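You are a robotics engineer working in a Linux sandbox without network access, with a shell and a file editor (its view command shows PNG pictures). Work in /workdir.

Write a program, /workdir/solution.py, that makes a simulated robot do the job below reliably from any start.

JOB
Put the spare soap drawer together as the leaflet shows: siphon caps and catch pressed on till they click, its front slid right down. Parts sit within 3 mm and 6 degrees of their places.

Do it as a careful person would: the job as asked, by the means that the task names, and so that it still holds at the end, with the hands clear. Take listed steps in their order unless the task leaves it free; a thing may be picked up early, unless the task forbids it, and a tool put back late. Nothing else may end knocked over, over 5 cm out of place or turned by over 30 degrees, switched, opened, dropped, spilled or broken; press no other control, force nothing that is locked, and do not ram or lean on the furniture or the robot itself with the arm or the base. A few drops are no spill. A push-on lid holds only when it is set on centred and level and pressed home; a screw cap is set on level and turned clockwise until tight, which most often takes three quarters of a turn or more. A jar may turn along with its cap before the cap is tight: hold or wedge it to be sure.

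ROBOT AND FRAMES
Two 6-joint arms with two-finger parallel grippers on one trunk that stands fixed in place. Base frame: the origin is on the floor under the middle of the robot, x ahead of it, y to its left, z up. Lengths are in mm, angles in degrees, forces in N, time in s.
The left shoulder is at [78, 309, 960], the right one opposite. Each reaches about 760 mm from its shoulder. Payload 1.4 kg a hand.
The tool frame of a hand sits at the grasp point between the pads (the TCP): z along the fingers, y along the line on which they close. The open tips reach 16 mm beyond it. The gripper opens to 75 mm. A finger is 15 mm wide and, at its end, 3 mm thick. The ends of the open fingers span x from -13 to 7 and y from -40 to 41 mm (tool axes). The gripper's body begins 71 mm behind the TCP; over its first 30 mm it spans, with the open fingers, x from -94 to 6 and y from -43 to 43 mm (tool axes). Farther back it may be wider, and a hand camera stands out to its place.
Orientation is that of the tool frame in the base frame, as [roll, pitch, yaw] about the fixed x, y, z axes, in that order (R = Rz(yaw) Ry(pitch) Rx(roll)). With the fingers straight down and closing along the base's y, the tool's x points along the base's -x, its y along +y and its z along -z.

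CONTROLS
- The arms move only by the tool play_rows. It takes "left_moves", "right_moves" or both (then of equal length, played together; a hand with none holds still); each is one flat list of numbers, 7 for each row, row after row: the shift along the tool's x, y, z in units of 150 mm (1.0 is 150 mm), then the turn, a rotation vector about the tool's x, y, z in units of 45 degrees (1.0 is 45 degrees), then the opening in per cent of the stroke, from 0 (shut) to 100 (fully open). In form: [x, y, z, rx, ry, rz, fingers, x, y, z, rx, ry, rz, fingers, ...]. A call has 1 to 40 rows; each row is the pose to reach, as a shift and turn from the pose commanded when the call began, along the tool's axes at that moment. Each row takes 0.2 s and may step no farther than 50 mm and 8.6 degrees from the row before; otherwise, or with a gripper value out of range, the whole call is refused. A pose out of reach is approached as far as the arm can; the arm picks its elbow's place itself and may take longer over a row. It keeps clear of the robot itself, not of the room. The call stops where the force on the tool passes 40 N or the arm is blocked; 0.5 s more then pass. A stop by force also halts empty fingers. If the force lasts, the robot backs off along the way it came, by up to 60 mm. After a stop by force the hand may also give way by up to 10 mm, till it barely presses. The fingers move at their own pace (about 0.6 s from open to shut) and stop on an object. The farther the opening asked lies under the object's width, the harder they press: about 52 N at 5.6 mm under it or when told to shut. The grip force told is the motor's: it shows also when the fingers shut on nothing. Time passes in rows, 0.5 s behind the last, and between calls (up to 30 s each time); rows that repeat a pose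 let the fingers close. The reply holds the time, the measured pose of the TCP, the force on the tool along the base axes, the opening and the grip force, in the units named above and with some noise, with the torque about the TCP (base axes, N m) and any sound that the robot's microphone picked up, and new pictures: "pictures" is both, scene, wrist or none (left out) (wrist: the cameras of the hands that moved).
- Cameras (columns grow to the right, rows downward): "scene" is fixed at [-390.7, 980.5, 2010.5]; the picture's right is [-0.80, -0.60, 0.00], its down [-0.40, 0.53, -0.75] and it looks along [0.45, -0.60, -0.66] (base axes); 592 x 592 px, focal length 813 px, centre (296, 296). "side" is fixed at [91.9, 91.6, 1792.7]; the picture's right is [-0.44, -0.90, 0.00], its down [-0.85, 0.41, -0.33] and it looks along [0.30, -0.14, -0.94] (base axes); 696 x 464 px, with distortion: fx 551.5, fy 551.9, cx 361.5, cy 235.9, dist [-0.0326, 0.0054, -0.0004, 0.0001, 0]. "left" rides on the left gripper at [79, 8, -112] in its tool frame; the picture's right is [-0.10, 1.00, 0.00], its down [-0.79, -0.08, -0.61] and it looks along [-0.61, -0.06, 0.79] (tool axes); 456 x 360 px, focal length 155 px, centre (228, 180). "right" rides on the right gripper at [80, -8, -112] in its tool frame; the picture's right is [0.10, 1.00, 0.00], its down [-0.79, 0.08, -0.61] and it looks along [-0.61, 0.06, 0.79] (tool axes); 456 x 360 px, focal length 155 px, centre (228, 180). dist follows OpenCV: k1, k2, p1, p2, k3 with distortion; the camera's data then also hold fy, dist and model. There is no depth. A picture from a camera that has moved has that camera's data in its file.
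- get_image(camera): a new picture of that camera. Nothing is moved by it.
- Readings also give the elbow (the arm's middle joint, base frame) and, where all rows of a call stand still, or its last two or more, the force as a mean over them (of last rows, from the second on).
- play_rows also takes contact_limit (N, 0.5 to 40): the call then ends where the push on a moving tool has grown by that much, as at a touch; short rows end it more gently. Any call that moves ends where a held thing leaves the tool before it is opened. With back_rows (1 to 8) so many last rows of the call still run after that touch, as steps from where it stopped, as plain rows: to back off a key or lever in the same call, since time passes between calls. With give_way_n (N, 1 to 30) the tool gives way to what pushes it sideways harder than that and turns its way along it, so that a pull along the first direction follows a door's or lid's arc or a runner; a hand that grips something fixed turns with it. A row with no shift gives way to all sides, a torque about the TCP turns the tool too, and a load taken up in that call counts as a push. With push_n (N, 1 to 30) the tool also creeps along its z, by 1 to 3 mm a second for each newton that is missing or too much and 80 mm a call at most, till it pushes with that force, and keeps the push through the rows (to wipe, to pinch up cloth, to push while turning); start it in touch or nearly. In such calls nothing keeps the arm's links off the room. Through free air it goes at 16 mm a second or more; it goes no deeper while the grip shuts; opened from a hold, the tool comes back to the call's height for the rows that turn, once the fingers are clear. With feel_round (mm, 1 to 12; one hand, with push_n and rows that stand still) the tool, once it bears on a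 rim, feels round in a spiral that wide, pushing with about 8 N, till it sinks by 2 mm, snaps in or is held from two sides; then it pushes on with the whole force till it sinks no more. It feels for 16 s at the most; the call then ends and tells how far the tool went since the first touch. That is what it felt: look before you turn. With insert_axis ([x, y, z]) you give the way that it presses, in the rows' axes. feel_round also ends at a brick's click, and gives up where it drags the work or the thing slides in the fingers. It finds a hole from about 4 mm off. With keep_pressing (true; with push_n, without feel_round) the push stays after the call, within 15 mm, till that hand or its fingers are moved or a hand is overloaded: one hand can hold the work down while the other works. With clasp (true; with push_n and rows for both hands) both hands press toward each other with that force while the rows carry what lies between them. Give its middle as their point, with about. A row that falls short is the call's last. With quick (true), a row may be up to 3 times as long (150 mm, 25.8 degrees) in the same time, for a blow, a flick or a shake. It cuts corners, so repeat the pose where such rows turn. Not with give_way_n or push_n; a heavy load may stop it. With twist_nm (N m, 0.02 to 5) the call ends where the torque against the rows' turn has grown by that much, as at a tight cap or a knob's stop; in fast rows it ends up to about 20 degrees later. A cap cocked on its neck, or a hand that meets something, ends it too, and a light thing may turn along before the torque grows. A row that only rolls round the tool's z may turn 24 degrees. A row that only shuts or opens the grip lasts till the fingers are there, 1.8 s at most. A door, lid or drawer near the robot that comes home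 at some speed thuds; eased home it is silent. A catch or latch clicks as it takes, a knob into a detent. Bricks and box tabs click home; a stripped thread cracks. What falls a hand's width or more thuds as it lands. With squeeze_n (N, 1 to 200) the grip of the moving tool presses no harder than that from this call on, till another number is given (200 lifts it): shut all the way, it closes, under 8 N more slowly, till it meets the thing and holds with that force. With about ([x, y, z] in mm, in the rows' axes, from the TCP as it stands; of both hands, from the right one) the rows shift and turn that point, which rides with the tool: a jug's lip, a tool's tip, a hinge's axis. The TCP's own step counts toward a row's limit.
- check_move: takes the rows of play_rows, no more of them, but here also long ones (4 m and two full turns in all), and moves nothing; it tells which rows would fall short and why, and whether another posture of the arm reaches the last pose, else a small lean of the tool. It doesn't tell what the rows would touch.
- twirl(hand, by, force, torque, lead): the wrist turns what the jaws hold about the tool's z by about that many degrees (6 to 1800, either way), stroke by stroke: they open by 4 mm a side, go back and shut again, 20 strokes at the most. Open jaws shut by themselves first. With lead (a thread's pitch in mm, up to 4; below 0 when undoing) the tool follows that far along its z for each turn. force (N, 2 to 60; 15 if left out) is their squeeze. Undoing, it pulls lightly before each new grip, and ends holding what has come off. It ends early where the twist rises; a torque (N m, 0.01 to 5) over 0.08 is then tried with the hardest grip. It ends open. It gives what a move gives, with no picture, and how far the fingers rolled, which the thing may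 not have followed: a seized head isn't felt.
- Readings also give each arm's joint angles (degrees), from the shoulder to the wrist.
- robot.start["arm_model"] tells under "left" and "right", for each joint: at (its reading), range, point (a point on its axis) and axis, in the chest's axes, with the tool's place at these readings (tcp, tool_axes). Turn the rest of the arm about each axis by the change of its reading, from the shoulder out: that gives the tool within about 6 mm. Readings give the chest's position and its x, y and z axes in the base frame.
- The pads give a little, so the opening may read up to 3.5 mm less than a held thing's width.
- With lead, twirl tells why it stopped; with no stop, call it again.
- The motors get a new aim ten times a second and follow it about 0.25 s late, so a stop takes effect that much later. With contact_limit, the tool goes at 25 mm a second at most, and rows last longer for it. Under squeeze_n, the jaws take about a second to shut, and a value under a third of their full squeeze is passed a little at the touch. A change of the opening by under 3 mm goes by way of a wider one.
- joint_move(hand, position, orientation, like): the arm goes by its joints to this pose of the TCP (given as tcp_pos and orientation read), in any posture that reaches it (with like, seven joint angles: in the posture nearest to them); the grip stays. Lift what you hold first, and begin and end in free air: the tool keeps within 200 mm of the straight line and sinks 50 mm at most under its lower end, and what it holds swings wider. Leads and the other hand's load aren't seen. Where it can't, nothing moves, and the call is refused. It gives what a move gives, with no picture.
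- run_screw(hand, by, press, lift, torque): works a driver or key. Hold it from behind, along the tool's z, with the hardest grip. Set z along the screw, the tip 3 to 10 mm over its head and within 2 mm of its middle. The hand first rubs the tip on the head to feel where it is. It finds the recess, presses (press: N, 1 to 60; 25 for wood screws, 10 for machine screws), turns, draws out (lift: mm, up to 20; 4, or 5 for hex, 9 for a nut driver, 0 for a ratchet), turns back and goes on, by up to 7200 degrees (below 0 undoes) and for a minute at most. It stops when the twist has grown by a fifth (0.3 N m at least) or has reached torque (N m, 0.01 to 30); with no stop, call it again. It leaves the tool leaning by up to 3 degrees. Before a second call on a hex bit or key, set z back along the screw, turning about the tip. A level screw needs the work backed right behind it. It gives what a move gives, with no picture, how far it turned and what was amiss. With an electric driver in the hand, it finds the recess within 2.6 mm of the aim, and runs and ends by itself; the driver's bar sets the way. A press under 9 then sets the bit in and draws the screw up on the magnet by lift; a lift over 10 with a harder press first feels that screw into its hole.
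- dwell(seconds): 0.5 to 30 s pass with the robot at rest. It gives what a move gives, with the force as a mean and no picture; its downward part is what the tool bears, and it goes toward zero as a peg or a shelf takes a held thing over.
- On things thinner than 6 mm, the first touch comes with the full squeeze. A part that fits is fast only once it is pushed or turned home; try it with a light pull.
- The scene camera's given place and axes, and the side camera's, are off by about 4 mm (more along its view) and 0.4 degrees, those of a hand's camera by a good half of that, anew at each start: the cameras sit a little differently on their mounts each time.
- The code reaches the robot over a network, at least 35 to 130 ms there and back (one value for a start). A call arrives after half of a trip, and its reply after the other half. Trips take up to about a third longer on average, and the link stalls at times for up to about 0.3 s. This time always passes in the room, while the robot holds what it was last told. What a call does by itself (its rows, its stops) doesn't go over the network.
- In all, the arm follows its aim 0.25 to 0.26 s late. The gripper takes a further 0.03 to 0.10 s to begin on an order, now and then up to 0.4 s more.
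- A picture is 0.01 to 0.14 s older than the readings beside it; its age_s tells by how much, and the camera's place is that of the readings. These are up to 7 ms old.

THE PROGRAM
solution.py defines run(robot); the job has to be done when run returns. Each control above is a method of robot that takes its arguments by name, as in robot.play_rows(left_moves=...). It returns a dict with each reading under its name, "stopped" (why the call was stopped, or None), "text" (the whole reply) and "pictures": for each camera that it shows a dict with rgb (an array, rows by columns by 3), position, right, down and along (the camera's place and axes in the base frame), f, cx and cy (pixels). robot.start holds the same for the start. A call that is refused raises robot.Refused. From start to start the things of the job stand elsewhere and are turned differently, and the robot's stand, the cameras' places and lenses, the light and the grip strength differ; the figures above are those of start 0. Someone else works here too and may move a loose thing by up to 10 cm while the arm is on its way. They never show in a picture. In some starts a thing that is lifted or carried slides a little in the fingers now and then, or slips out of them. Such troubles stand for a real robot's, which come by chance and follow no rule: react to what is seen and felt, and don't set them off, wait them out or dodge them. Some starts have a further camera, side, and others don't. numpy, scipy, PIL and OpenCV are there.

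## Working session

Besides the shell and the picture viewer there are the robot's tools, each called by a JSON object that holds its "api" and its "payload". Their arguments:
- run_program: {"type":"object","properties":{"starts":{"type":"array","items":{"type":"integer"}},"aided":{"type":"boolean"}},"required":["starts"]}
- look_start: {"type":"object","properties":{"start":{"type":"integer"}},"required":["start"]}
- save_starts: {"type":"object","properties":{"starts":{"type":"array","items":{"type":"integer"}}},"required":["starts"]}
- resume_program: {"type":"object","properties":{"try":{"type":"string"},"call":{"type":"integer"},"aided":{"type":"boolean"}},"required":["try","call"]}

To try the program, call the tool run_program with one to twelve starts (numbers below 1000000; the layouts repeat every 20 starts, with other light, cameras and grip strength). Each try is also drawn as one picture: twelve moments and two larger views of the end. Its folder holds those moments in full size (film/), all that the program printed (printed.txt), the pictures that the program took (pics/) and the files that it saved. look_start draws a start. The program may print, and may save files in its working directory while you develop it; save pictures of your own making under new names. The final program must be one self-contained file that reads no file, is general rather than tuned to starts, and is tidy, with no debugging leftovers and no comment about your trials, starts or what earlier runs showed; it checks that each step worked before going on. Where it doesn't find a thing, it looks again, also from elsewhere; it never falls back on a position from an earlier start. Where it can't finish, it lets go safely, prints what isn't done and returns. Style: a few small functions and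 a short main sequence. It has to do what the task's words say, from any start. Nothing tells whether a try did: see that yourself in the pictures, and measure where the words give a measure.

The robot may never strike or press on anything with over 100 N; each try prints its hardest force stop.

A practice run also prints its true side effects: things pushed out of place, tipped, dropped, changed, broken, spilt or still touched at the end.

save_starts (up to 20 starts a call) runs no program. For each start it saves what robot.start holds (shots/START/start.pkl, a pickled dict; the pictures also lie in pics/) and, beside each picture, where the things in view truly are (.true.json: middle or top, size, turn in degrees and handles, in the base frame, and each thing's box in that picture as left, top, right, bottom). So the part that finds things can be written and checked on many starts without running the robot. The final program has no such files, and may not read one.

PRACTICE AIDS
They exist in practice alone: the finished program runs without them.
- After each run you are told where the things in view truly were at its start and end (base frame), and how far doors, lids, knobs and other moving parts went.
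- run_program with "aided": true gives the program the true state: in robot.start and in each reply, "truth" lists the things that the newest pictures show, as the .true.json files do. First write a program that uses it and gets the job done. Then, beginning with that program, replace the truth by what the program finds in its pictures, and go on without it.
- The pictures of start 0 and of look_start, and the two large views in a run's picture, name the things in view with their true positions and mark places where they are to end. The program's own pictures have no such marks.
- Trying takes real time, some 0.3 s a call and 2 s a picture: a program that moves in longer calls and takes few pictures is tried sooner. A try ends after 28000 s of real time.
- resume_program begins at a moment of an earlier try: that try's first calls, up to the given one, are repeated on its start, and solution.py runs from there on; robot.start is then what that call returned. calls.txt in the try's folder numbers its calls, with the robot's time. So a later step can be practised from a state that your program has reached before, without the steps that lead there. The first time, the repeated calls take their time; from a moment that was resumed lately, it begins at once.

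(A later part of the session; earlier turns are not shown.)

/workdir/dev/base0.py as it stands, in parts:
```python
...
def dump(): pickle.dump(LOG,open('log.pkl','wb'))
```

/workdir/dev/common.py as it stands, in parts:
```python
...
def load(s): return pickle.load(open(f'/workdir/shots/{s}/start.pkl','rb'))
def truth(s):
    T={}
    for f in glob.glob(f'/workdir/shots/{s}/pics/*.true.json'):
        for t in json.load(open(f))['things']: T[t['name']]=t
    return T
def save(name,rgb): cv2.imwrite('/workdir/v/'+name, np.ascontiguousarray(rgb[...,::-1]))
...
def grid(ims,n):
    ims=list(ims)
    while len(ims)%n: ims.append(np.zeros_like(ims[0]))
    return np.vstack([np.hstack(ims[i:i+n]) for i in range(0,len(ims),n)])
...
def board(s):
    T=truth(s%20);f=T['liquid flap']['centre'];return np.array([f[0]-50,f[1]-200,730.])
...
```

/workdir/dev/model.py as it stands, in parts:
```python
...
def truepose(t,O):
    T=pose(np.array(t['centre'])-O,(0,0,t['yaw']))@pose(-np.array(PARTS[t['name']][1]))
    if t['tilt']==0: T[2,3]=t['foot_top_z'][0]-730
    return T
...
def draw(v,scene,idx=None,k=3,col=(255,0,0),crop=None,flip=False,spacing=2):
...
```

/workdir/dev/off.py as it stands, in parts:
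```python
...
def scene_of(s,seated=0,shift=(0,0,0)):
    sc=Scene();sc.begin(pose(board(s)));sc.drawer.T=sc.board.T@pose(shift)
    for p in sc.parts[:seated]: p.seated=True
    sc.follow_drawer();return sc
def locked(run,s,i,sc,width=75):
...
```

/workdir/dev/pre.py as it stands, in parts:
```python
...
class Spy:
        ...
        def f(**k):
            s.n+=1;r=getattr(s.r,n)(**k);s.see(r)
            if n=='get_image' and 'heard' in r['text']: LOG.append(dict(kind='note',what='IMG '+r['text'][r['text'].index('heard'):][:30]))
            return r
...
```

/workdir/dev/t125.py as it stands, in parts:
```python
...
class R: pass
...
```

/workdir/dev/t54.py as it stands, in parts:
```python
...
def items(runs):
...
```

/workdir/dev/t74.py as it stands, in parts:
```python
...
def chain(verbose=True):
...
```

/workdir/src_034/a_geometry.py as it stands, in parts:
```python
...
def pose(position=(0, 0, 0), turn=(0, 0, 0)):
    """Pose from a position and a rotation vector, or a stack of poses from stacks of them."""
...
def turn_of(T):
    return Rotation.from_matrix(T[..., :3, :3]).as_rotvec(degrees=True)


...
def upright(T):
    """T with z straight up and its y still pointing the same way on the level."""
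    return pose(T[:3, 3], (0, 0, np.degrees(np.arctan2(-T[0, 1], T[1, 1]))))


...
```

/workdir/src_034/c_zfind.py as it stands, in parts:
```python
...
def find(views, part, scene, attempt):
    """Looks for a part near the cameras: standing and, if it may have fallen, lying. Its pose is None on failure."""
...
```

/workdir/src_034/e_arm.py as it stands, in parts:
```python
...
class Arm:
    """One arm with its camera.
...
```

```bash
cd /workdir; cat src/e_*.py src/f_*.py
```

```text
class Trouble(Exception):
    """A step did not work out."""


def camera_pose(picture):
    return pose(picture["position"], turn_of(np.transpose([picture[k] for k in ("right", "down", "along")])))


class Arm:
    """One arm with its camera.

    A Kalman filter learns from each picture how the arm differs from its readings: error holds
    six joint offsets, a shift of the shoulder and a nudge of the tool in its own axes."""

    def __init__(self, robot, side, scene):
        self.robot, self.side, self.sign, self.scene = robot, side, 1 if side == "left" else -1, scene
        self.chain = Chain(robot.start["arm_model"][side], robot.start["chest position"])
        self.error, self.covariance = np.zeros(15), doubt(*np.repeat([2, 2, 8, 1, 0.3], 3))
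        self.joints, self.opening, self.held, self.grip, self.gripped = None, 75, None, None, None
        self.note(robot.start)
        self.aim = self.joints
        self.mount = self.find_mount(robot.start["pictures"][side])

    def find_mount(self, picture):
        """The camera's pose in the tool frame, from where it shows the fingers."""
        hand, spread = self.hand(np.eye(4)), doubt(2, 2, 2, 0.25, 0.25, 0.25)
        view = View(picture, inv(self.chain.forward(self.joints)[0]) @ camera_pose(picture), hand)
        best_fit([view], hand[0], pose(rng.normal(0, 3, (12, 3))), spread, 3)
        best_fit([view], hand[0], [pose(hand[0].T[:3, 3])], spread, 3)
        return inv(hand[0].T) @ view.T

    def hand(self, T):
        return [Body(finger_solids(self.width, -self.sign), T), Body(palm_solids(self.width), T)]

    def note(self, reply):
        """Takes in the readings of a reply."""
        turn = Rotation.from_euler("xyz", reply[f"{self.side}_orientation"], degrees=True).as_rotvec(degrees=True)
        joints = self.chain.inverse(pose(reply[f"{self.side}_tcp_pos"], turn))
        if self.joints is not None:
            self.covariance[:6, :6] += np.diag(abs(joints - self.joints) * [1, 1, 1, 1, 9, 1] * 0.04 ** 2)
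        self.joints, self.width = joints, reply[f"{self.side}_gripper_width"]
        self.force = np.array(reply[f"{self.side}_contact_force"])
        self.listen(reply)
        self.update()

    def listen(self, reply):
        """A part that clicks is home once it has been heard to."""
        if self.held and self.held.clicks and ("snap" in reply["text"] or "click" in reply["text"]):
            self.held.seated = True

    def update(self):
        """Works out the tool's pose T, and moves along what it holds."""
        self.T = self.locate(self.joints)
        if self.held:
            self.held.T = self.T @ self.grip

    def locate(self, joints):
        """Where the tool truly is at these joint readings."""
        error = self.error
        return pose(error[6:9]) @ self.chain.forward(joints + error[:6])[0] @ pose(error[9:12], error[12:])

    def solve(self, goal):
        """The joint readings at which the tool is truly at goal."""
        error = self.error
        return self.chain.inverse(pose(-error[6:9]) @ goal @ inv(pose(error[9:12], error[12:]))) - error[:6]

    def view(self):
        """Takes a picture."""
        reply, hand = self.robot.get_image(camera=self.side), self.hand(self.T)
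        self.listen(reply)
        return View(reply["pictures"][self.side], self.T @ self.mount, self.scene.bodies + hand,
                    hand + [self.held] * bool(self.held))

    def look(self):
        """Takes a picture and finds from the board and the drawer where it was taken from."""
        scene, view = self.scene, self.view()
        expected = view.T
        self.covariance[9:, 9:] += doubt(0.4, 0.4, 0.4, 0.1, 0.1, 0.1)
        J = self.chain.forward(self.joints + self.error[:6], self.mount[:3, 3])[1]
        H = np.c_[J, np.eye(6, 3), nudge_of(self.T, expected[:3, 3])]
        spread, rough = H @ self.covariance @ H.T, doubt(2, 2, 2, 0.7, 0.7, 0.7)
        tries = [(10, expected, scene.drawer.T, None)]
        for slack in (1, 2, 4, 2, 4, 8):
            _, view.T, scene.drawer.T, _ = max(tries, key=lambda result: result[0])
            doubts = {view: spread + rough * slack ** 2,
                      scene.drawer: doubt(*np.array([1, 1, 0, 0, 0, 0.3]) * slack * scene.jostled + 0.01)}
            shares, merits, left = fit([view], [scene.board, scene.drawer], doubts, 4)
            miss = change(expected, view.T)
            tries.append((merits.sum() - miss @ inv(spread + rough) @ miss, view.T, scene.drawer.T, left))
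            if merits.min() > -2 and shares.max() > 0.65:
                break
        _, view.T, scene.drawer.T, left = max(tries, key=lambda result: result[0])
        if left is not None:
            gain = self.covariance @ H.T @ inv(spread + 3 * left[:6, :6])
            self.error += gain @ change(expected, view.T)
            self.covariance -= gain @ H @ self.covariance
        debug("look", self, view, shares=shares, miss=change(expected, view.T), slack=len(tries) - 1, expected=expected, spread=spread, merits=[t[0] for t in tries])  #DEV
        scene.follow_drawer()
        self.update()
        view.riders, view.doubt = view.riders[:2], H @ self.covariance @ H.T
        view.T = self.T @ self.mount
        return view

    def rows(self, path):
        """The rows that take the aim along a path of joint readings."""
        steps = inv(self.chain.forward(self.aim)[0]) @ self.chain.forward(np.array(path))[0]
        rows = np.c_[steps[:, :3, 3] / 150, turn_of(steps) / 45, np.full(len(steps), self.opening / 0.75)]
        return {f"{self.side}_moves": rows.ravel().tolist()}

    @functools.cache
    def reaches(self, *tool):
        """Asks the robot whether the arm can come down to a tool pose, given flat, without meeting its body."""
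        above, there = self.solve(pose([(0, 0, 120), (-8, 0, -4)]) @ np.reshape(tool, (4, 4)))
        path = [*np.linspace(self.aim, above, 5)[1:], there]
        return np.isfinite(path).all() and "short" not in self.robot.check_move(**self.rows(path))["text"]

    def play(self, path):
        try:
            reply = self.robot.play_rows(**self.rows(path))
        except self.robot.Refused as refusal:
            raise Trouble(f"a move was refused ({refusal})") from refusal
        self.note(reply)
        mishap = reply["stopped"] or "out of reach" * ("out of reach" in reply["text"])
        leash = 1.8 + 0.4 * norm(self.force)   # more lag than that means that the robot has cut the rows short
        self.aim = self.joints + np.clip(path[-1] - self.joints, -leash, leash) * (not mishap)
        debug("play", self, reply=reply)  #DEV
        if mishap:
            raise Trouble(mishap)

    def sweep(self, joints, pace=25):
        """Moves the aim evenly to these joint readings, by about pace mm a row."""
        ends = self.chain.forward(np.linspace(self.aim, joints, 9))[0]
        steps = change(ends[:-1], ends[1:])
        count = int(8 * max(norm(steps[:, :3], axis=1).max() / pace, norm(steps[:, 3:], axis=1).max() / 7.5)) + 2
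        path = np.linspace(self.aim, joints, count + 1)[1:]
        for chunk in np.array_split(path, 1 + count // 22):
            self.play(chunk)

    def reach(self, goal, leans=(0, 8, -8, 16, -16)):
        """The joint readings for a pose, with the tool leant in or out by the first of these angles that works."""
        across = np.cross((0, 0, 1), goal[:3, 3] - self.chain.points[0])
        for lean in leans:
            joints = self.solve(nudged(goal, np.r_[0, 0, 0, lean * across / norm(across)]))
            if ((joints > self.chain.range[:, 0]) & (joints < self.chain.range[:, 1])).all():
                return joints
        raise Trouble("out of reach")

    def go(self, goal, pace=25):
        self.sweep(self.reach(goal), pace)

    def steer(self, goal, rise=None):
        """Closes most of the gap to goal; with rise, the aim goes up by that much whatever the gap in height.

        In free air the aim skips the play that friction gives the shoulder when it reverses."""
        step = np.clip(0.7 * change(self.T, goal), -8, 8)
        step[2] = step[2] if rise is None else rise
        turns = self.reach(nudged(self.T, step), [0]) - self.joints
        lag = (self.aim - self.joints)[1]
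        if abs(turns[1]) > 0.08 and -0.7 < lag < 1 and self.force[2] < 3:
            turns[1] += max(0.35 - lag, 0) if turns[1] > 0 else -0.7 - lag
        self.play(np.linspace(self.aim, self.aim + turns, 5)[1:])

    def settle(self, goal, within=0.4):
        """Brings the tool to goal through free air, more exactly sideways than in height.

        Every move ends a little at random, so the demands are eased from step to step."""
        for step in range(12):
            gap, slack = change(self.T, goal), within + 0.02 * step ** 2
            there = norm(gap[:2]) < slack and abs(gap[2]) < 1 + slack and norm(gap[3:]) < 1.5 * slack
            if there or (self.force[2] > 7 and gap[2] < 0):
                break
            self.steer(goal)
        debug("settle", self, gap=change(self.T, goal), steps=step)  #DEV
        if norm(change(self.T, goal)[:3]) > 4:
            raise Trouble("the hand is caught on something")

    def lower(self, path, end, force=4, stride=4):
        """Follows the poses path(height) down to end, till the tool bears with that force, or till a click.

        Gives the height reached."""
        height, stalls = self.T[2, 3] - path(0)[2, 3], 0
        while height > end + 0.7 and stalls < 8 + 2 * min(self.force[2], force):
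            if self.held and self.held.seated:
                break
            step, before = np.clip((height - end) / 2, 1.5, stride), height
            self.steer(path(height - step), -step)
            height = self.T[2, 3] - path(0)[2, 3]
            stalls = max(0, stalls + 1 - 3 * (before - height) / step)
            if self.force[2] > force and (before - height < step / 2 or self.force[2] > force + 8):
                break
        return height

    def ease(self):
        """Takes the pressure off."""
        self.sweep(self.joints, 6)

    def set_opening(self, opening):
        self.opening = opening
        self.play([self.aim] * 5)


# ---------------------------------------------------------------- planning

GAP = 6          # room between an open finger and the part
HEADROOM = 100   # height over the board at which things are carried
UNEVEN = [box(xs, ys, (-1, 20), SLATE) for xs, ys in (   # where the drawer and the parts' stands take up the board
    ((-80, 110), (-150, 150)), ((-85, 95), (-240, -165)), ((-90, -10), (160, 300)))]


class Scene:
    """What is known of the work."""

    def __init__(self):
        self.board, self.drawer, self.parts = Body(board_solids()), Body(drawer_solids()), make_parts()
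        self.stands, self.surroundings = Body(stand_solids()), Body(surrounding_solids())
        self.bodies = [self.board, self.drawer, *self.parts, Body(PLINTH, np.eye(4)), self.stands]
        self.jostled = 0.1   # how far the drawer may shift on the board from one look to the next

    def begin(self, board):
        """Takes the board to lie in this pose, with the drawer on it and the plates in their holders."""
        self.board.T = self.drawer.T = self.stands.T = self.surroundings.T = board
        for part in self.parts:
            part.T = None if part.stands else board @ part.holder

    def slots(self, part):
        """The poses of a part in its seat and, if it has one, in its holder."""
        return [self.drawer.T @ part.seat] + ([] if part.holder is None else [self.board.T @ part.holder])

    def follow_drawer(self):
        """Moves the seated parts along with the drawer."""
        for part in self.parts:
            if part.seated:
                part.T = self.drawer.T @ part.seat

    def obstacles(self, part):
        return [body for body in [self.surroundings] + self.bodies if body.T is not None and body is not part]


def aloft(scene, tool, points):
    """The tool's pose raised or lowered till the lowest of these points of it is at carrying height."""
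    return raised(tool, scene.board.T[2, 3] + HEADROOM - apply(tool, points)[:, 2].min())


def strain(arm, tools):
    """How near the arm comes to its joints' limits at each tool pose; inf where it can't get there."""
    joints = arm.solve(tools)
    margin = np.nan_to_num(np.minimum(joints - arm.chain.range[:, 0], arm.chain.range[:, 1] - joints))
    margin[:, 2] -= 20   # near full stretch the elbow's last degrees give no reach
    return np.where(margin.min(1) > 4, (5 / np.maximum(margin, 1)).sum(1), np.inf)


def spare_room(tool, width, bodies):
    """How much more room than it needs the open hand has among these bodies; below 0 if it does not fit."""
    (points, needed), spare = hand_points(width + 2 * GAP), np.inf
    for body in bodies:
        spare = min(spare, (body.clearance(apply(tool, points)) - needed).min())
        if spare < 0:
            break
    return spare


def holds(arm, part, T, grasps):
    """The ways for an arm to hold a part that stands at T: cost and tool pose for each of these grasps that works."""
    ways = [(grasp, T @ twin @ grasp.T) for grasp in grasps for twin in part.twins]
    ways = [(grasp, tool) for grasp, tool in ways if tool[2, 2] < -0.45]
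    if not ways:
        return {}
    scene, tools, best = arm.scene, np.array([tool for _, tool in ways]), {}
    obstacles = [Body(part.solids, T)] + scene.obstacles(part)
    shunned = [body for body in obstacles if body is scene.stands or isinstance(body, Part) and not body.seated]
    lifted = raised(tools, scene.board.T[2, 3] + HEADROOM - apply(T, part.corners)[:, 2].min())
    costs = strain(arm, tools) + strain(arm, lifted) + 15 * (tools[:, 2, 0] + 0.1) ** 2
    for failed in part.failed:
        costs += 3 * np.exp(-(norm(change(failed, tools), axis=1) / 20) ** 2)
    for i in np.argsort(costs)[:np.isfinite(costs).sum()]:
        grasp, tool = ways[i]
        if grasp not in best and spare_room(tool, grasp.width, obstacles) > 0:
            best[grasp] = costs[i] + grasp.cost + max(0, 5 - spare_room(tool, grasp.width, shunned)), tool
    return best


Move = namedtuple("Move", "cost arm grasp start end")


def best_move(arms, starts, ends, limit=np.inf):
    """The cheapest way to carry a part between two places, given each arm's holds at both; or None."""
    moves = [Move(start[grasp][0] + end[grasp][0], arm, grasp, start[grasp][1], end[grasp][1])
             for arm, start, end in zip(arms, starts, ends) for grasp in start if grasp in end]
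    for move in sorted(moves, key=lambda move: move.cost):
        if move.cost < limit and all(tool[0, 3] > 340 or move.arm.reaches(*tool.flat) for tool in move[3:]):
            return move


def resting_places(scene, part, attitude):
    """Poses on the board or the bench where the part can rest in this attitude, clear of everything."""
    edges = np.concatenate([apply(body.T, wire(body.solids, 8)) for body in scene.obstacles(part)])
    body, outline, uneven = Body(part.solids), wire(part.solids, 20), Body(UNEVEN, scene.board.T)
    for y in rng.uniform(-440, 440, 600):
        for x, yaw in rng.uniform((-150, 0), (120, 360), (150, 2)):
            body.T = scene.board.T @ pose((x, y, level_at(x, y)), (0, 0, yaw)) @ attitude
            if body.T[0, 3] > 280 and uneven.clearance(apply(body.T, outline)).min() > 0:
                if (body.clearance(edges[norm(edges - body.T[:3, 3], axis=1) < 130]) > 9).all():
                    yield body.T
                    break


def route(arms, part, goals, attitude):
    """The first move toward one of these poses, and whether it gets there or else to a stop for a new grasp."""
    grasps = part.grasps + part.rescues * part.fallen
    starts, ends = [holds(arm, part, part.T, grasps) for arm in arms], [{} for _ in arms]
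    for T, (arm, end) in itertools.product(goals, zip(arms, ends)):
        end.update({grasp: way for grasp, way in holds(arm, part, T, grasps).items()
                    if grasp not in end or way[0] < end[grasp][0]})
    direct = best_move(arms, starts, ends)
    cost, best = (direct.cost, (direct, True)) if direct else (np.inf, None)
    useful = [grasp for grasp in grasps if any(grasp in ways for ways in starts + ends)]
    for count, T in enumerate(resting_places(arms[0].scene, part, attitude) if cost > 14 and part.stands else ()):
        stops = [holds(arm, part, T, useful) for arm in arms]
        first = best_move(arms, starts, stops, cost - 4)
        second = first and best_move(arms, stops, ends, cost - 4 - first.cost)
        if second:
            cost, best = first.cost + second.cost + 4, (first, False)
        if count > np.clip(3 * cost, 40, 200):
            break
    if not best:
        raise Trouble(f"no grasp brings the {part.name} to its place")
    return best


def plan(arms, part):
    """The next move for a part, and whether it ends in the seat. A part that has fallen over is stood up first."""
    scene, standing, way = arms[0].scene, np.eye(4), part.T[2, 2].round()
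    if way == 1:
        return route(arms, part, [scene.drawer.T @ part.seat], standing)
    lying = max(attitudes(part, way, 100), key=lambda side: side[2, :3] @ part.T[2, :3])
    return route(arms, part, itertools.islice(resting_places(scene, part, standing), 80), lying)[0], False
```

```bash
cd /workdir; cat src/g_*.py; cat dev/pre.py dev/ed.py dev/off.py dev/t125.py
```

```text
# ---------------------------------------------------------------- steps

# Where the hand goes to look for the board (x, y, yaw), and for parts (x, y from the board's middle, yaw, tilt).
LOOKOUTS = [(350, -120, 10), (320, -30, 15), (340, -220, 20), (360, -70, -10), (400, -100, 0), (280, -120, 0)]
STATIONS = [((10, 210, 15, 10), (-30, 260, 0, -8), (0, 310, -35, 10)),
            ((30, 90, -25, 10), (-30, 60, -10, -8), (-50, 190, 10, 10)),
            ((30, 300, 30, 10), (-30, 370, 10, -8), (20, 400, -20, 10))]
OFFSETS = [(0, 0), (0, 0), (1.4, 0), (-1.4, 0), (0, 1.4), (0, -1.4), (2.8, 0), (-2.8, 0)]   # along the view, across it
SLIPS = [(0, (2, 0.5, 0.7, 0.3, 0.5, 0.3), 0),   # how far down a part has slid, the spreads about that, a handicap
         (6, (1.2, 0.5, 1.5, 0.5, 3, 0.5), 0.1)]


def watching(x, y, z, yaw, tilt=10):
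    """A tool pose with the fingers down, tilted a little ahead, and the camera looking that way."""
    return pose((x, y, z), (0, 0, yaw)) @ pose(turn=(0, 180 - tilt, 0))


def travel(arm, tool):
    """Goes over a tool pose at carrying height, unless the arm is over it already."""
    points = hand_points(75)[0]
    if arm.held:
        points = np.r_[points, apply(arm.grip, arm.held.corners)]
    if norm(np.delete(change(arm.T, tool), 2)) > 12:
        up, over = (aloft(arm.scene, T, points) for T in (arm.T, tool))
        if up[2, 3] > arm.T[2, 3] + 10:
            arm.go(up, 15)
        goal = raised(over, max(0, tool[2, 3] - over[2, 3]))
        for T in arm.locate(np.linspace(arm.joints, arm.reach(goal), 9)[1:-1]):   # wide swings of the wrist would sag
            higher = aloft(arm.scene, T, points)
            if higher[2, 3] > T[2, 3] + 12:
                arm.go(higher)
        arm.go(goal)


def park(arm):
    goal = watching(260, 430 * arm.sign, 960, 25 * arm.sign)
    if norm(change(arm.T, goal)[:3]) > 60:
        with suppress(Trouble):
            if arm.scene.board.T is not None:
                travel(arm, goal)
        arm.go(goal, 35)


def find_board(arm):
    """Finds the board with the drawer on it. It lies level and square before the robot."""
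    scene, whole = arm.scene, Body(board_solids() + drawer_solids())
    places = np.array(list(itertools.product(np.linspace(330, 490, 4), np.linspace(-130, 70, 5), [730])))
    seen = []
    for x, y, yaw in LOOKOUTS:
        arm.go(watching(x, y, 930, yaw))
        view = arm.view()
        view.scene = view.scene + [whole]
        lever = nudge_of(pose(view.T[:3, 3]), places.mean(0))
        spread = lever @ doubt(22, 22, 8, 3, 3, 3) @ lever.T
        share = best_fit([view], whole, pose(rng.normal(places, (10, 10, 0))), spread, 4)
        middle = arm.T[:3, 3] - (inv(whole.T) @ arm.T)[:3, 3]
        debug("note", arm, what=f"board {share:.2f}")  #DEV
        if share > 0.65 or share > 0.48 and any(norm(middle - earlier) < 15 for earlier in seen):
            scene.begin(pose(middle))
            return arm.look()
        seen.append(middle)
    raise Trouble("the work board was not found")


def survey(arms, parts):
    """Looks for those of the parts whose place is unknown, from ever new sides."""
    for (attempt, stations), arm in itertools.product(enumerate(STATIONS), arms):
        missing, board, views = [part for part in parts if part.T is None], arm.scene.board.T, []
        if not missing:
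            return
        arm.opening = 75
        for x, y, yaw, tilt in stations:
            arm.go(board @ watching(x, y * arm.sign, 165, yaw * arm.sign, tilt))
            views.append(arm.look())
            views[-1].scene = views[-1].scene + [arm.scene.surroundings]
        for part in missing:
            find(views, part, arm.scene, attempt)
        park(arm)


def confirm(arm, part):
    """Looks whether the part still is where it was."""
    view, before = arm.look(), part.T
    if len(view.edge_points(part, 1.5)[0]) < 40:   # hidden from here, so only the fingers can tell
        return
    lever = nudge_of(pose(view.T[:3, 3]), before[:3, 3])
    spread = part.doubt + lever @ view.doubt @ lever.T
    share = best_fit([view], part, [before], spread)
    if share < 0.6 and part.doubt is not FIXED:
        share = best_fit([view], part, [part.T, before, before], spread + (part.doubt if part.low else LOOSE))
    debug("refit", None, view, part=part, shares=[share])  #DEV
    enough = 0.3 if part.doubt is FIXED else 0.44 if part.failed else 0.58
    if share < enough or norm(change(before, part.T)[:3]) > 15:
        raise Trouble("it is not where it was")


def sharpen(arm, part):
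    """Improves the part's pose from close by, if enough of it can be seen."""
    view, before = arm.view(), part.T
    share = best_fit([view], part, [before], part.doubt / 9 + doubt(0.8, 0.8, 0.8, 0.2, 0.2, 0.2), 1)
    debug("look", arm, view, shares=[1, 1], miss=np.zeros(6), slack=0)  #DEV
    debug("refit", None, view, part=part, shares=[share], moved=change(before, part.T))  #DEV
    if share < 0.55:
        part.T = before


def check_grip(arm):
    """Looks how the held part sits in the fingers: much as it was gripped, or slid down."""
    view, part, results = arm.look(), arm.held, []
    for slide, spreads, handicap in SLIPS[:1 if part.low else 2]:   # a slide would not show on a low part
        part.T = start = raised(arm.T @ arm.gripped, -slide)
        lever = nudge_of(upright(arm.T), start[:3, 3])
        spread = lever @ doubt(*spreads) @ lever.T + doubt(0, 0, 0, 0, 0, 4 * part.clicks)   # round parts can spin
        share = fit([view], [part], {part: spread}, 1).shares[0]
        step = change(start, part.T)
        results.append((share - handicap - 0.01 * step @ inv(spread) @ step, handicap, inv(arm.T) @ part.T))
        shares = [share] if not handicap else shares + [share]  #DEV
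    _, slipped, arm.grip = max(results, key=lambda result: result[0])
    which = [arm.grip is r[2] for r in results].index(True)  #DEV
    debug("grip", arm, slip=change(arm.gripped, arm.grip), wide=change(arm.gripped, results[-1][2]), shares=shares, slid=which)  #DEV
    if slipped:
        arm.gripped = arm.grip
    arm.update()
    debug("refit", None, view, part=part, shares=[shares[which]])  #DEV


def feel_ground(arm, part, path):
    """Touches down beside a low part. That tells better than a picture how far it is along the line of sight."""
    arm.lower(path, -14, 4, 2)
    fingers = apply(arm.T, wire(finger_solids(arm.width, 1), 4))
    error = fingers[:, 2].min() - 1.5 - apply(part.T, part.corners)[:, 2].min()
    sight = part.T[:3, 3] - (arm.T @ arm.mount)[:3, 3]
    debug("note", arm, what=f"ground {error:.1f} F{arm.force[2]:.0f}")  #DEV
    if arm.force[2] > 4 and abs(error) < 8 and arm.scene.stands.clearance(fingers).min() > 3:
        part.T = pose(sight * error / sight[2]) @ part.T
    arm.ease()
    return min(0, arm.T[2, 3] - path(0)[2, 3] + 1.5)


def pick(part, move):
    """Comes down on the part in the plane of the fingers, grips it and lifts it."""
    arm, tool = move.arm, inv(part.T) @ move.start
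    up = (0, 0, 1) - move.start[2, 1] * move.start[:3, 1]
    clear = apply(part.T, part.corners)[:, 2].max() + 20 - move.start[2, 3]

    def path(height):
        return pose(up * height / up[2]) @ part.T @ tool

    arm.opening = min(75, move.grasp.width + 2 * GAP)
    travel(arm, move.start)
    arm.go(path(clear + 20))
    confirm(arm, part)
    arm.go(path(clear + 2), 6)
    arm.settle(path(clear + 2), 1.2)
    if arm.lower(path, 5, stride=6) > 8:
        raise Trouble("a finger came down on something")
    sharpen(arm, part)
    arm.settle(path(4), 1)
    arm.lower(path, 0)
    arm.settle(path(feel_ground(arm, part, path) if part.low else 0))
    off = change(np.eye(4), inv(path(0)) @ arm.T) * [1, 0, 1, 0, 1, 0]
    arm.set_opening(0)
    debug("shut", arm, off=off)  #DEV
    if not max(move.grasp.width - 4.5, 1.2) < arm.width < move.grasp.width + 1:
        raise Trouble("the fingers missed it")
    arm.held = part
    arm.grip = arm.gripped = inv(move.grasp.T @ pose(off[:3], off[3:]))
    arm.go(raised(arm.T, 30), 5)


def release(arm):
    """Lets go, draws the fingers back the way they taper, and lifts the hand."""
    arm.held = None
    arm.set_opening(arm.opening or min(75, arm.width + 1 + 2 * GAP))
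    arm.go(arm.T @ pose((-7, 0, -20)), 5)
    arm.go(raised(arm.T, 28), 8)


def set_down(arm, place):
    """Puts the held part down in that pose."""
    def path(height):
        return raised(place @ inv(arm.grip), height)

    travel(arm, path(0))
    arm.go(path(30), 15)
    check_grip(arm)
    arm.lower(path, -12, 3)
    arm.ease()
    part = arm.held
    release(arm)
    part.T = place


def insert(arm, seat):
    """Slides the held part down into its seat. Where it catches on the way, it is tried a little aside."""
    part, scene = arm.held, arm.scene
    place, aside = inv(scene.drawer.T) @ seat, (0, 0)

    def path(height):
        tool = scene.drawer.T @ place @ inv(arm.grip)
        return pose(upright(tool)[:3, :3] @ (*aside, height)) @ tool

    travel(arm, path(0))
    arm.go(path(part.stroke + 28), 15)
    scene.jostled = max(scene.jostled, 0.7)
    check_grip(arm)
    arm.lower(path, part.stroke + 5)
    for aside in OFFSETS:
        arm.settle(path(part.stroke + 5), 0.8)
        check_grip(arm)
        arm.settle(path(part.stroke + 4), 0.3)
        scene.jostled = 1.5
        if arm.lower(path, -6, 5, 3) < part.stroke / 3 + 2:
            arm.lower(path, -10, part.push, 3)
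        arm.ease()
        height = arm.T[2, 3] - path(0)[2, 3]
        debug("stop", arm, left=height, gap=change(path(0), arm.T), click=part.seated)  #DEV
        if part.seated if part.clicks else height < part.leeway:
            return release(arm)
        arm.go(raised(arm.T, max(5, part.stroke + 8 - height)), 3)
        if height < -3:   # it went right past its seat, so it needs a new grip
            break
    raise Trouble("it does not go in")


def check_seat(arm, part):
    """Looks whether the part has stayed in its seat."""
    view, scene = arm.look(), arm.scene
    share = best_fit([view], part, [scene.drawer.T @ part.seat], doubt(1, 1, 1, 1, 1, 1))
    debug("refit", None, view, part=part, shares=[share])  #DEV
    debug("seated", arm, off=change(scene.drawer.T @ part.seat, part.T))  #DEV
    part.seated, scene.jostled = part.seated or share > 0.45, 0.1
    if not part.seated:
        raise Trouble("it is not seen in its place")


def recover(arm, origin):
    """Frees the hand after a mishap. A loose part that it still holds goes back to where it came from."""
    for place in (origin, origin, None):
        with suppress(Trouble):
            arm.ease()
            loose = arm.held and arm.width > 1 and not arm.held.seated
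            return set_down(arm, place) if loose and place is not None else release(arm)


def assemble(arms, part):
    """Brings one part into its seat, by way of a stop where it needs a new grasp."""
    for _ in range(9):
        arms[0].scene.follow_drawer()
        for arm in arms:
            park(arm)
        survey(arms, [part])
        if part.seated:
            return
        if part.T is None:
            raise Trouble(f"the {part.name} was not found")
        move, last = plan(arms, part)
        debug("plan", move.arm, name=part.name, last=last, cost=move.cost)  #DEV
        origin, end = (tool @ inv(move.grasp.T) for tool in (move.start, move.end))
        try:
            pick(part, move)
            if last:
                insert(move.arm, end)
                check_seat(move.arm, part)
            else:
                set_down(move.arm, end)
                part.doubt = STANDING
        except Trouble as trouble:
            debug("trouble", move.arm, why=str(trouble))  #DEV
            recover(move.arm, origin)
            part.failed.append(move.start)
            part.T = None
            arms = sorted(arms, key=lambda arm: arm is not move.arm)
    raise Trouble(f"the {part.name} would not go into its place")


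def run(robot):
    robot = Spy(robot)  #DEV
    scene = Scene()
    arms = [Arm(robot, side, scene) for side in ("right", "left")]
    try:
        park(arms[1])
        find_board(arms[0])
        survey(arms, scene.parts)
        for part in scene.parts:
            assemble(arms, part)
    except Trouble as trouble:
        print(f"Stopped: {trouble}. Not fitted:", ", ".join(part.name for part in scene.parts if not part.seated))
    except Exception: print(traceback.format_exc())  #DEV
    finally: dump()  #DEV
    for arm in arms:
        with suppress(Trouble):
            park(arm)
import pickle, time, traceback, re as _re
LOG=[];TRUTH={};LAST={}
TN={'green cap':'green siphon cap','blue cap':'blue siphon cap','cover':'softener cover','comb':'lint comb','flap':'liquid flap','catch':'release catch','front':'drawer front'}
TC={'green cap':((0,0,34.5),0),'blue cap':((0,0,34.5),0),'catch':((11.5,0,9),0),'flap':((0,0,37),90),'comb':((0,0,37),90),'cover':((0,0,14),0),'front':((0,0,39),0)}
def truepose(name,t):
    T=pose(t['centre'],(0,0,t['yaw']+TC[name][1]))@pose(-np.array(TC[name][0]))
    if t['tilt']==0: T[2,3]=t['foot_top_z'][0]
    return T
class Spy:
    def __init__(s,r): s.r=r;s.start=r.start;s.Refused=r.Refused;s.n=0;s.see(r.start);LOG.append(dict(kind='start',start=r.start))
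    def see(s,r):
        t=r.get('truth')
        if t:
            for x in (t if isinstance(t,list) else t.get('things',[])): TRUTH[x['name']]=x
        LAST['truth']=t;LAST['t']=r.get('t',LAST.get('t'));LAST['call']=s.n
    def __getattr__(s,n):
        def f(**k):
            s.n+=1;r=getattr(s.r,n)(**k);s.see(r)
            if n=='get_image' and 'heard' in r['text']: LOG.append(dict(kind='note',what='IMG '+r['text'][r['text'].index('heard'):][:30]))
            return r
        return f
def debug(kind,arm=None,view=None,**k):
    e=dict(kind=kind,t=LAST.get('t'),call=LAST.get('call'),cpu=time.process_time())
    if arm is not None: e.update(side=arm.side,T=arm.T,force=arm.force,width=arm.width,held=arm.held and arm.held.name,grip=arm.grip,lag=np.array(arm.aim-arm.joints),joints=arm.joints,error=arm.error.copy(),mount=getattr(arm,'mount',None))
    if view is not None:
        e.update(cam=view.T,rgb=view.rgb,f=view.f,centre=view.centre,truth=LAST.get('truth'),poses=[(getattr(b,'name',len(b.solids)),b.T) for b in view.scene])
    if 'reply' in k:
        r=k.pop('reply');e.update(stopped=r['stopped'],text=' '.join(l for l in r['text'].split('\n') if not _re.match(r'(left_|right_|chest|t:|truth)',l))[:500])
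    if 'part' in k: k['pT']=k['part'].T;k['part']=k['part'].name
    e.update(k);LOG.append(e)
def dump(): pickle.dump(LOG,open('log.pkl','wb'))
def sub(file,a,b):
    s=open('/workdir/src/'+file).read();assert s.count(a)==1,(file,a,s.count(a));open('/workdir/src/'+file,'w').write(s.replace(a,b))
def between(file,a,b,new):
    s=open('/workdir/src/'+file).read();i=s.index(a);j=s.index(b,i) if b else len(s);open('/workdir/src/'+file,'w').write(s[:i]+new+s[j:])
from vw import *
from lg import f
def picture(run,s,i):
    fn=glob.glob(f'/workdir/runs/{run:03d}_start{s}/pics/{i:03d}_[lr]*.png')[0];p=json.load(open(fn[:-3]+'json'));p['rgb']=np.ascontiguousarray(cv2.imread(fn)[...,::-1]);p['side']='right' if 'right' in fn else 'left';return p
MOUNT={}
def mount(side):
    if side not in MOUNT: MOUNT[side]=next(e['mount'] for e in log(35,7018) if e['kind']=='look' and e['side']==side)
    return MOUNT[side]
def scene_of(s,seated=0,shift=(0,0,0)):
    sc=Scene();sc.begin(pose(board(s)));sc.drawer.T=sc.board.T@pose(shift)
    for p in sc.parts[:seated]: p.seated=True
    sc.follow_drawer();return sc
def locked(run,s,i,sc,width=75):
    p=picture(run,s,i);T=camera_pose(p);H=T@inv(mount(p['side']));hand=[Body(finger_solids(width,1 if p['side']=='right' else -1),H),Body(palm_solids(width),H)]
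    v=View(p,T,sc.bodies+hand,hand);best=(-1e9,T,None)
    for k in range(14):
        v.T=nudged(T if k<8 else best[1],rng.normal(size=6)*[10,10,8,2,2,2]*(1 if k<8 else .3));sh,m,_=fit([v],[sc.board,sc.drawer],{v:doubt(12,12,10,3,3,3)*(1 if k<8 else .2)},4)
        if m.sum()>best[0]: best=(m.sum(),v.T,sh)
        if sh.min()>.75: break
    v.T=best[1];v.shares=best[2];v.doubt=doubt(.5,.5,.5,.2,.2,.2);return v
from vw import *
from lg import f
from t107 import things,origin
class R: pass
Arm.reaches=lambda *a:True
def setup(run,s,name='catch',true=False):
    L=log(run,s);r=R();r.start=load(s%20);sc=Scene();arms=[Arm(r,k,sc) for k in('right','left')]
    i=max(i for i,e in enumerate(L) if e['kind']=='find' and e['part']==name);e=L[i]
    a=next(L[j] for j in range(i,0,-1) if L[j]['kind']=='look');P=a['poses'];sc.begin(P[0][1]);sc.drawer.T=P[1][1]
    for p,(n,T) in zip(sc.parts,P[2:9]): p.T=T
    for p in sc.parts:
        if p.name==name: break
        p.seated=True
    sc.follow_drawer();p.T=e['pT']
    return arms,p
def chain(arms,p):
    out=[];O=arms[0].scene.board.T[:3,3]
    for k in range(5):
        try: m,last=plan(arms,p)
        except Trouble: out.append('FAIL');break
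        p.T=m.end@inv(m.grasp.T)
        out.append(f"{m.arm.side[0]}{m.cost:.0f} w{m.grasp.width:.0f} tips{apply(m.start,hand_points(30)[0])[:,2].min()-730:.0f} z{f(m.start[:3,2])}"+('' if last else ' >'+f(p.T[:2,3]-O[:2],0)+f(p.T[:3,2])))
        if last: break
    return ' | '.join(out)
if __name__=='__main__':
  for s in map(int,sys.argv[2].split(',')):
    arms,p=setup(int(sys.argv[1]),s);t=time.time();print(s,f(p.T[:3,3]-arms[0].scene.board.T[:3,3]),f(p.T[:3,2]),chain(arms,p),round(time.time()-t),flush=True)
```

```bash
cd /workdir; cat dev/vw.py | head -60; cat dev/lg.py; ls runs | tail -30; cat runs/034_start7002/printed.txt; ls runs/034_start7002; ls runs/034_start7002/pics | grep png | tail -12;  cat runs/034_start7010/printed.txt; ls runs/034_start7010/pics | grep png | tail -12
```

```text
from h import *
PARTS={p.name:p for p in make_parts()};BS,DS=board_solids(),drawer_solids()
RINGS=True
def mkview(L,i):
    """view of log entry i (look or refit) with its scene"""
    e=L[i];j=i
    while L[j]['kind']!='look': j-=1
    a=L[j];sc=[];v=View(dict(rgb=e['rgb'],f=e['f'],cx=e['centre'][0],cy=e['centre'][1]),e['cam'],sc);v.named={}
    P=e["poses"];P=P[:10]+P[11:] if len(P)>12 and P[10][0]==3 and P[11][0]==4 else P;P=P[:9]+P[10:12] if len(P)>11 and P[9][0]==1 else P[:11];poses=[p for p in P if p[1] is not None];n=len(poses)
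    for k,(name,T) in enumerate(poses):
        S=BS if k==0 else DS if k==1 else finger_solids(a['width'],1 if a['side']=='right' else -1) if k==n-2 else palm_solids(a["width"]) if k==n-1 else PARTS[name].solids
        sc.append(Body(S,T));v.named[name]=sc[-1]
    if RINGS: sc.insert(-2,Body(stand_solids(),sc[0].T))
    v.a=a;v.e=e
    return v
def crop(L,i,k=4,size=110,raw=False):
    v=mkview(L,i);e=L[i];b=v.named.get(e.get('part') or v.a['held'])
    if size>=360: im=draw(v,[] if raw else [v.scene[0],v.scene[1]]+v.scene[2:-2],k,gamma=.8)
    else:
        c=v.project(apply(b.T,b.corners).mean(0)) if b else v.project(v.a['T'][:3,3]);im=draw(v,[] if raw else ([b] if b else [])+[v.scene[1]],k,(c[0],c[1],size,size),gamma=.8)
    cv2.putText(im,str(i),(3,14),0,.5,(255,255,0));return im
if __name__=='__main__':
    a=sys.argv[1:];run=int(a[0]);k,size,n=int(a[1]),int(a[2]),int(a[3]);ims=[]
    for x in a[4:]:
        s,ii=x.split(':');L=log(run,s)
        for i in ii.split(','): ims.append(crop(L,int(i.rstrip('r')),k,size,i.endswith('r')))
    save('a.png',grid(ims,n))
from h import *
import re
def f(x,n=1): return '['+' '.join(f'{v:.{n}f}' for v in np.ravel(x))+']'
def show(run,s,level=0,lo=0,hi=1e9):
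    L=log(run,s);print('== start',s,'t',round([e['t'] for e in L if e.get('t')][-1]),'cpu',round([e['cpu'] for e in L if e.get('cpu')][-1]));line=''
    for i,e in enumerate(L):
        k=e['kind']
        if not lo<=i<=hi: continue
        if k=='plan': print(line);line=f"#{i} {e['name'][:5]} {e['side'][0]}{e['cost']:.0f}{'' if e['last'] else ' STOP'}:"
        elif k=='look' and (level>0 or e['slack']>1): line+=f" L{i}{f(e['shares'])}{f(e['miss'][:3])}"+(f"!{e['slack']}" if e['slack']>1 else '')
        elif k=='refit' and (level>0 or e['shares'][0]<.55): line+=f" r{i}:{e['shares'][0]:.2f}"
        elif k=='find' and (level>0 or e['share']>.3): line+=f" F{i}{e['part'][:5]}:{e['share']:.2f}"+(f"?{e['unsure']:.2f}" if e.get('unsure',0)>.7 else '')+('' if e['pT'] is None or e['pT'][2,2]>.9995 else f"t{np.degrees(np.arccos(e['pT'][2,2])):.0f}")
        elif k=='shut' and level>0: line+=f" w{e['width']}"
        elif k=='settle' and (norm(e['gap'][:3])>2.5 or level>0 and e['steps']==6): line+=f" U{i}{f(e['gap'][:3])}"
        elif k=='grip' and (level>0 or abs(e['slip'][[0,2,4]]).max()>2 or e.get('slid')): line+=f" {'gPG'[int(e.get('slid',0))]}{i}{f(e['slip'][[0,2,4]])}"+(f"{f(e['wide'][[0,2,4]])}{f(e['shares'],2)}" if level>0 else '')
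        elif k=='stop': line+=f" s{i}:{e['left']:.1f}"+('*' if e['click'] else '')
        elif k=='seated' and (level>0 or abs(e['off']).max()>1.5): line+=f" seat{f(e['off'][:3])}"
        elif k=='trouble': line+=f" TROUBLE{i} {e['why'][:90]}"
        elif k=='note': line+=f" <{i} {e['what']}>"
        elif k=='play':
            if level>1: line+=f"\n  {i} c{e['call']} {f(e['T'][:3,3])} F{f(e['force'],0)} w{e['width']} {e['text'][:60] if level>2 else ''}"
            for w in re.findall(r'click|thud|crack|out of reach|left the|slid|slip',e['text']): line+=f" ({w}{i})"
    print(line)
if __name__=='__main__':
    a=sys.argv[1:]
    for s in (a[1].split(',') if len(a)>1 and a[1]!='*' else [d.split('start')[-1] for d in sorted(glob.glob(f'/workdir/runs/{int(a[0]):03d}_*'))]): show(int(a[0]),int(s),*map(int,a[2:]))
032_start6218
032_start6219
033_start6300
033_start6301
033_start6303
033_start6304
033_start6306
033_start6308
033_start6309
033_start6312
033_start6314
033_start6316
033_start6317
033_start6319
034_start7000
034_start7001
034_start7002
034_start7003
034_start7005
034_start7007
034_start7010
034_start7011
034_start7013
034_start7015
034_start7018
034_start7019
035_start7002
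035_start7003
035_start7010
035_start7018
Stopped: no grasp brings the catch to its place. Not fitted: catch, front
calls.txt
film
film.png
pics
printed.txt
solution.py
304_left.png
314_left.png
345_left.png
352_left.png
361_left.png
375_left.png
383_left.png
427_left.png
436_right.png
445_right.png
447_right.png
450_right.png
Stopped: no grasp brings the cover to its place. Not fitted: cover, comb, flap, catch, front
327_right.png
355_right.png
389_right.png
418_right.png
451_right.png
479_right.png
507_right.png
521_right.png
547_right.png
565_right.png
567_right.png
569_right.png
```

```bash
cd /workdir/dev; cat h.py | head -50; cat > t140.py <<'E'
from off import *
from t125 import R
import t125
def replay(run,s,pics,seated,name,others):
    sc=scene_of(s,seated);r=R();r.start=load(s%20);arms=[Arm(r,k,sc) for k in('right','left')]
    P={p.name:p for p in sc.parts}
    for n,T in others.items(): P[n].T=T
    views=[locked(run,s,i,sc) for i in pics]
    for v in views: print(v.shares); v.scene=v.scene+[sc.surroundings]
    p=P[name];p.failed=[pose((0,0,0))];find(views,p,sc,0)
    print(name,f(p.T[:3,3]),f(p.T[:3,2],2),f(turn_of(upright(p.T))))
    pickle.dump(p.T,open(f'/tmp/p{s}.pkl','wb'))
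    return arms,p,views
if __name__=='__main__':
    for s in (7002,7010):
        print(s,board(s))
        for t in json.load(open(glob.glob(f'/workdir/shots/{s%20}/**/*scene*.true.json',recursive=True)[0])) : print(t if isinstance(t,str) else (t['name'],t['centre'],t['yaw']))
E
python t140.py 2>&1 | head -40
```

```text
from common import *
import time,sys
np.set_printoptions(suppress=True,linewidth=220,precision=2)
for f in sorted(glob.glob('/workdir/src/[a-z]_*.py')): exec(compile(open(f).read(),f,'exec'))
def debug(*a,**k): pass
def rtcp(r,h):
    T=np.eye(4);T[:3,:3]=Rotation.from_euler('xyz',r[h+'_orientation'],degrees=True).as_matrix();T[:3,3]=r[h+'_tcp_pos'];return T
def pcam(p):
    T=np.eye(4);T[:3,:3]=Rotation.from_matrix(np.c_[p['right'],p['down'],p['along']]).as_matrix();T[:3,3]=p['position'];return T
def draw(v,bodies,k=3,crop=None,spacing=2,gamma=1):
    im=cv2.resize((255*(v.rgb/255)**gamma).astype(np.uint8),None,fx=k,fy=k,interpolation=cv2.INTER_CUBIC)
    for b,col in zip(bodies,itertools.cycle([(255,0,0),(255,255,0),(255,0,255),(0,255,255)])):
        P,n=v.edge_points(b,spacing)
        for x,y in v.project(P)*k: im[int(y):int(y)+1+(k>3),int(x):int(x)+1+(k>3)]=col
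    if crop is not None:
        x,y,w,h=[int(c) for c in crop];x=int(np.clip(x-w//2,0,456-w));y=int(np.clip(y-h//2,0,360-h));im=im[y*k:(y+h)*k,x*k:(x+w)*k]
    return flip(im)
NAMES={'green siphon cap':(lambda:cap_solids(GREEN),(0,0,34.5),0),'blue siphon cap':(lambda:cap_solids(BLUE),(0,0,34.5),0),'release catch':(catch_solids,(11.5,0,9),0),'liquid flap':(lambda:plate_solids(SLATE),(0,0,37),90),'lint comb':(lambda:plate_solids(BLACK),(0,0,37),90),'softener cover':(cover_solids,(0,0,14),0),'drawer front':(front_solids,(0,0,39),0)}
def truepose(t):
    T=pose(t['centre'],(0,0,t['yaw']+NAMES[t['name']][2]))@pose(-np.array(NAMES[t['name']][1]))
    if t['tilt']==0: T[2,3]=t['foot_top_z'][0]
    return T
def views9(tags=None,starts=S9):
    import common
    lock={(s,tag):T for s,tag,c,T,left,q in pickle.load(open('/workdir/dev/lock9.pkl','rb'))};BS,DS=board_solids(),drawer_solids();SS={n:x[0]() for n,x in NAMES.items()}
    for s in starts:
        O=common.board(s);tr=truth(s)
        for tag,c,p,r in pics(9,None,s):
            if tag=='start' or (tags and tag not in tags): continue
            T=lock[s,tag];H=T@inv(pcam(p))@rtcp(r,c)
            v=View(p,T,[Body(BS,pose(O)),Body(DS,pose(O)),Body(finger_solids(75,1 if c=='right' else -1),H),Body(palm_solids(75),H)])
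            v.parts={n:Body(SS[n],truepose(tr[n])) for n in NAMES if n in tr};v.s,v.tag,v.tr,v.O=s,tag,tr,O
            yield v
7002 [385. -80. 730.]
time_s
things
7010 [ 435. -130.  730.]
time_s
things
```

```bash
cd /workdir/dev; cat common.py | head -30; cat > t141.py <<'E'
from t140 import *
TN={'cover':'softener cover','catch':'release catch','front':'drawer front'}
def others(s,names): tr=truth(s%20);return {n:truepose(tr[TN[n]]) for n in names}
arms,p,views=replay(34,7002,(445,447,450),5,'catch',others(7002,['front']))
ims=[draw(views[0],[b for b in views[0].scene[:9] if b.T is not None],2)]
print(t125.chain(arms,p))
arms,p,views=replay(34,7010,(565,567,569),2,'cover',others(7010,['front','catch']))
ims+=[draw(views[0],[b for b in views[0].scene[:9] if b.T is not None],2)]
print(t125.chain(arms,p))
save('a.png',grid(ims,2))
E
python t141.py
```

```text
import os; os.environ["OPENBLAS_NUM_THREADS"]="1"; os.environ["OMP_NUM_THREADS"]="1"
import pickle, json, glob, numpy as np, cv2
import sys
def load(s): return pickle.load(open(f'/workdir/shots/{s}/start.pkl','rb'))
def truth(s):
    T={}
    for f in glob.glob(f'/workdir/shots/{s}/pics/*.true.json'):
        for t in json.load(open(f))['things']: T[t['name']]=t
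    return T
def save(name,rgb): cv2.imwrite('/workdir/v/'+name, np.ascontiguousarray(rgb[...,::-1]))
def proj(p,X):
    X=np.atleast_2d(np.array(X,float))-p['position']
    x=X@p['right'];y=X@p['down'];z=X@p['along']
    x=x/z;y=y/z
    if 'dist' in p:
        k1,k2,p1,p2,k3=p['dist'];r=x*x+y*y;k=1+k1*r+k2*r*r+k3*r**3
        x,y=x*k+2*p1*x*y+p2*(r+2*x*x),y*k+p1*(r+2*y*y)+2*p2*x*y
    return np.c_[p['f']*x+p['cx'],p.get('fy',p['f'])*y+p['cy']]
def log(run):
    f=glob.glob(f'/workdir/runs/{run:03d}_*/log.pkl')[0]
    return pickle.load(open(f,'rb'))
def pics(run,cam=None):
    out=[]
    for e in log(run):
        for c,p in (e[1].get('pictures') or {}).items():
            if cam is None or c in cam: out.append((e[0],c,p,e[1]))
    return out
def grid(ims,n):
    ims=list(ims)
    while len(ims)%n: ims.append(np.zeros_like(ims[0]))
[0.92 0.93]
[0.94 0.81]
[0.96 0.85]
catch [351.8 -354.1 736.3] [-0.43 0.31 0.85] [0.0 0.0 145.6]
FAIL
[0.83 0.85]
[0.91 0.68]
[0.94 0.75]
cover [314.9 -129.4 763.8] [-0.99 0.07 0.13] [0.0 0.0 67.3]
FAIL
```

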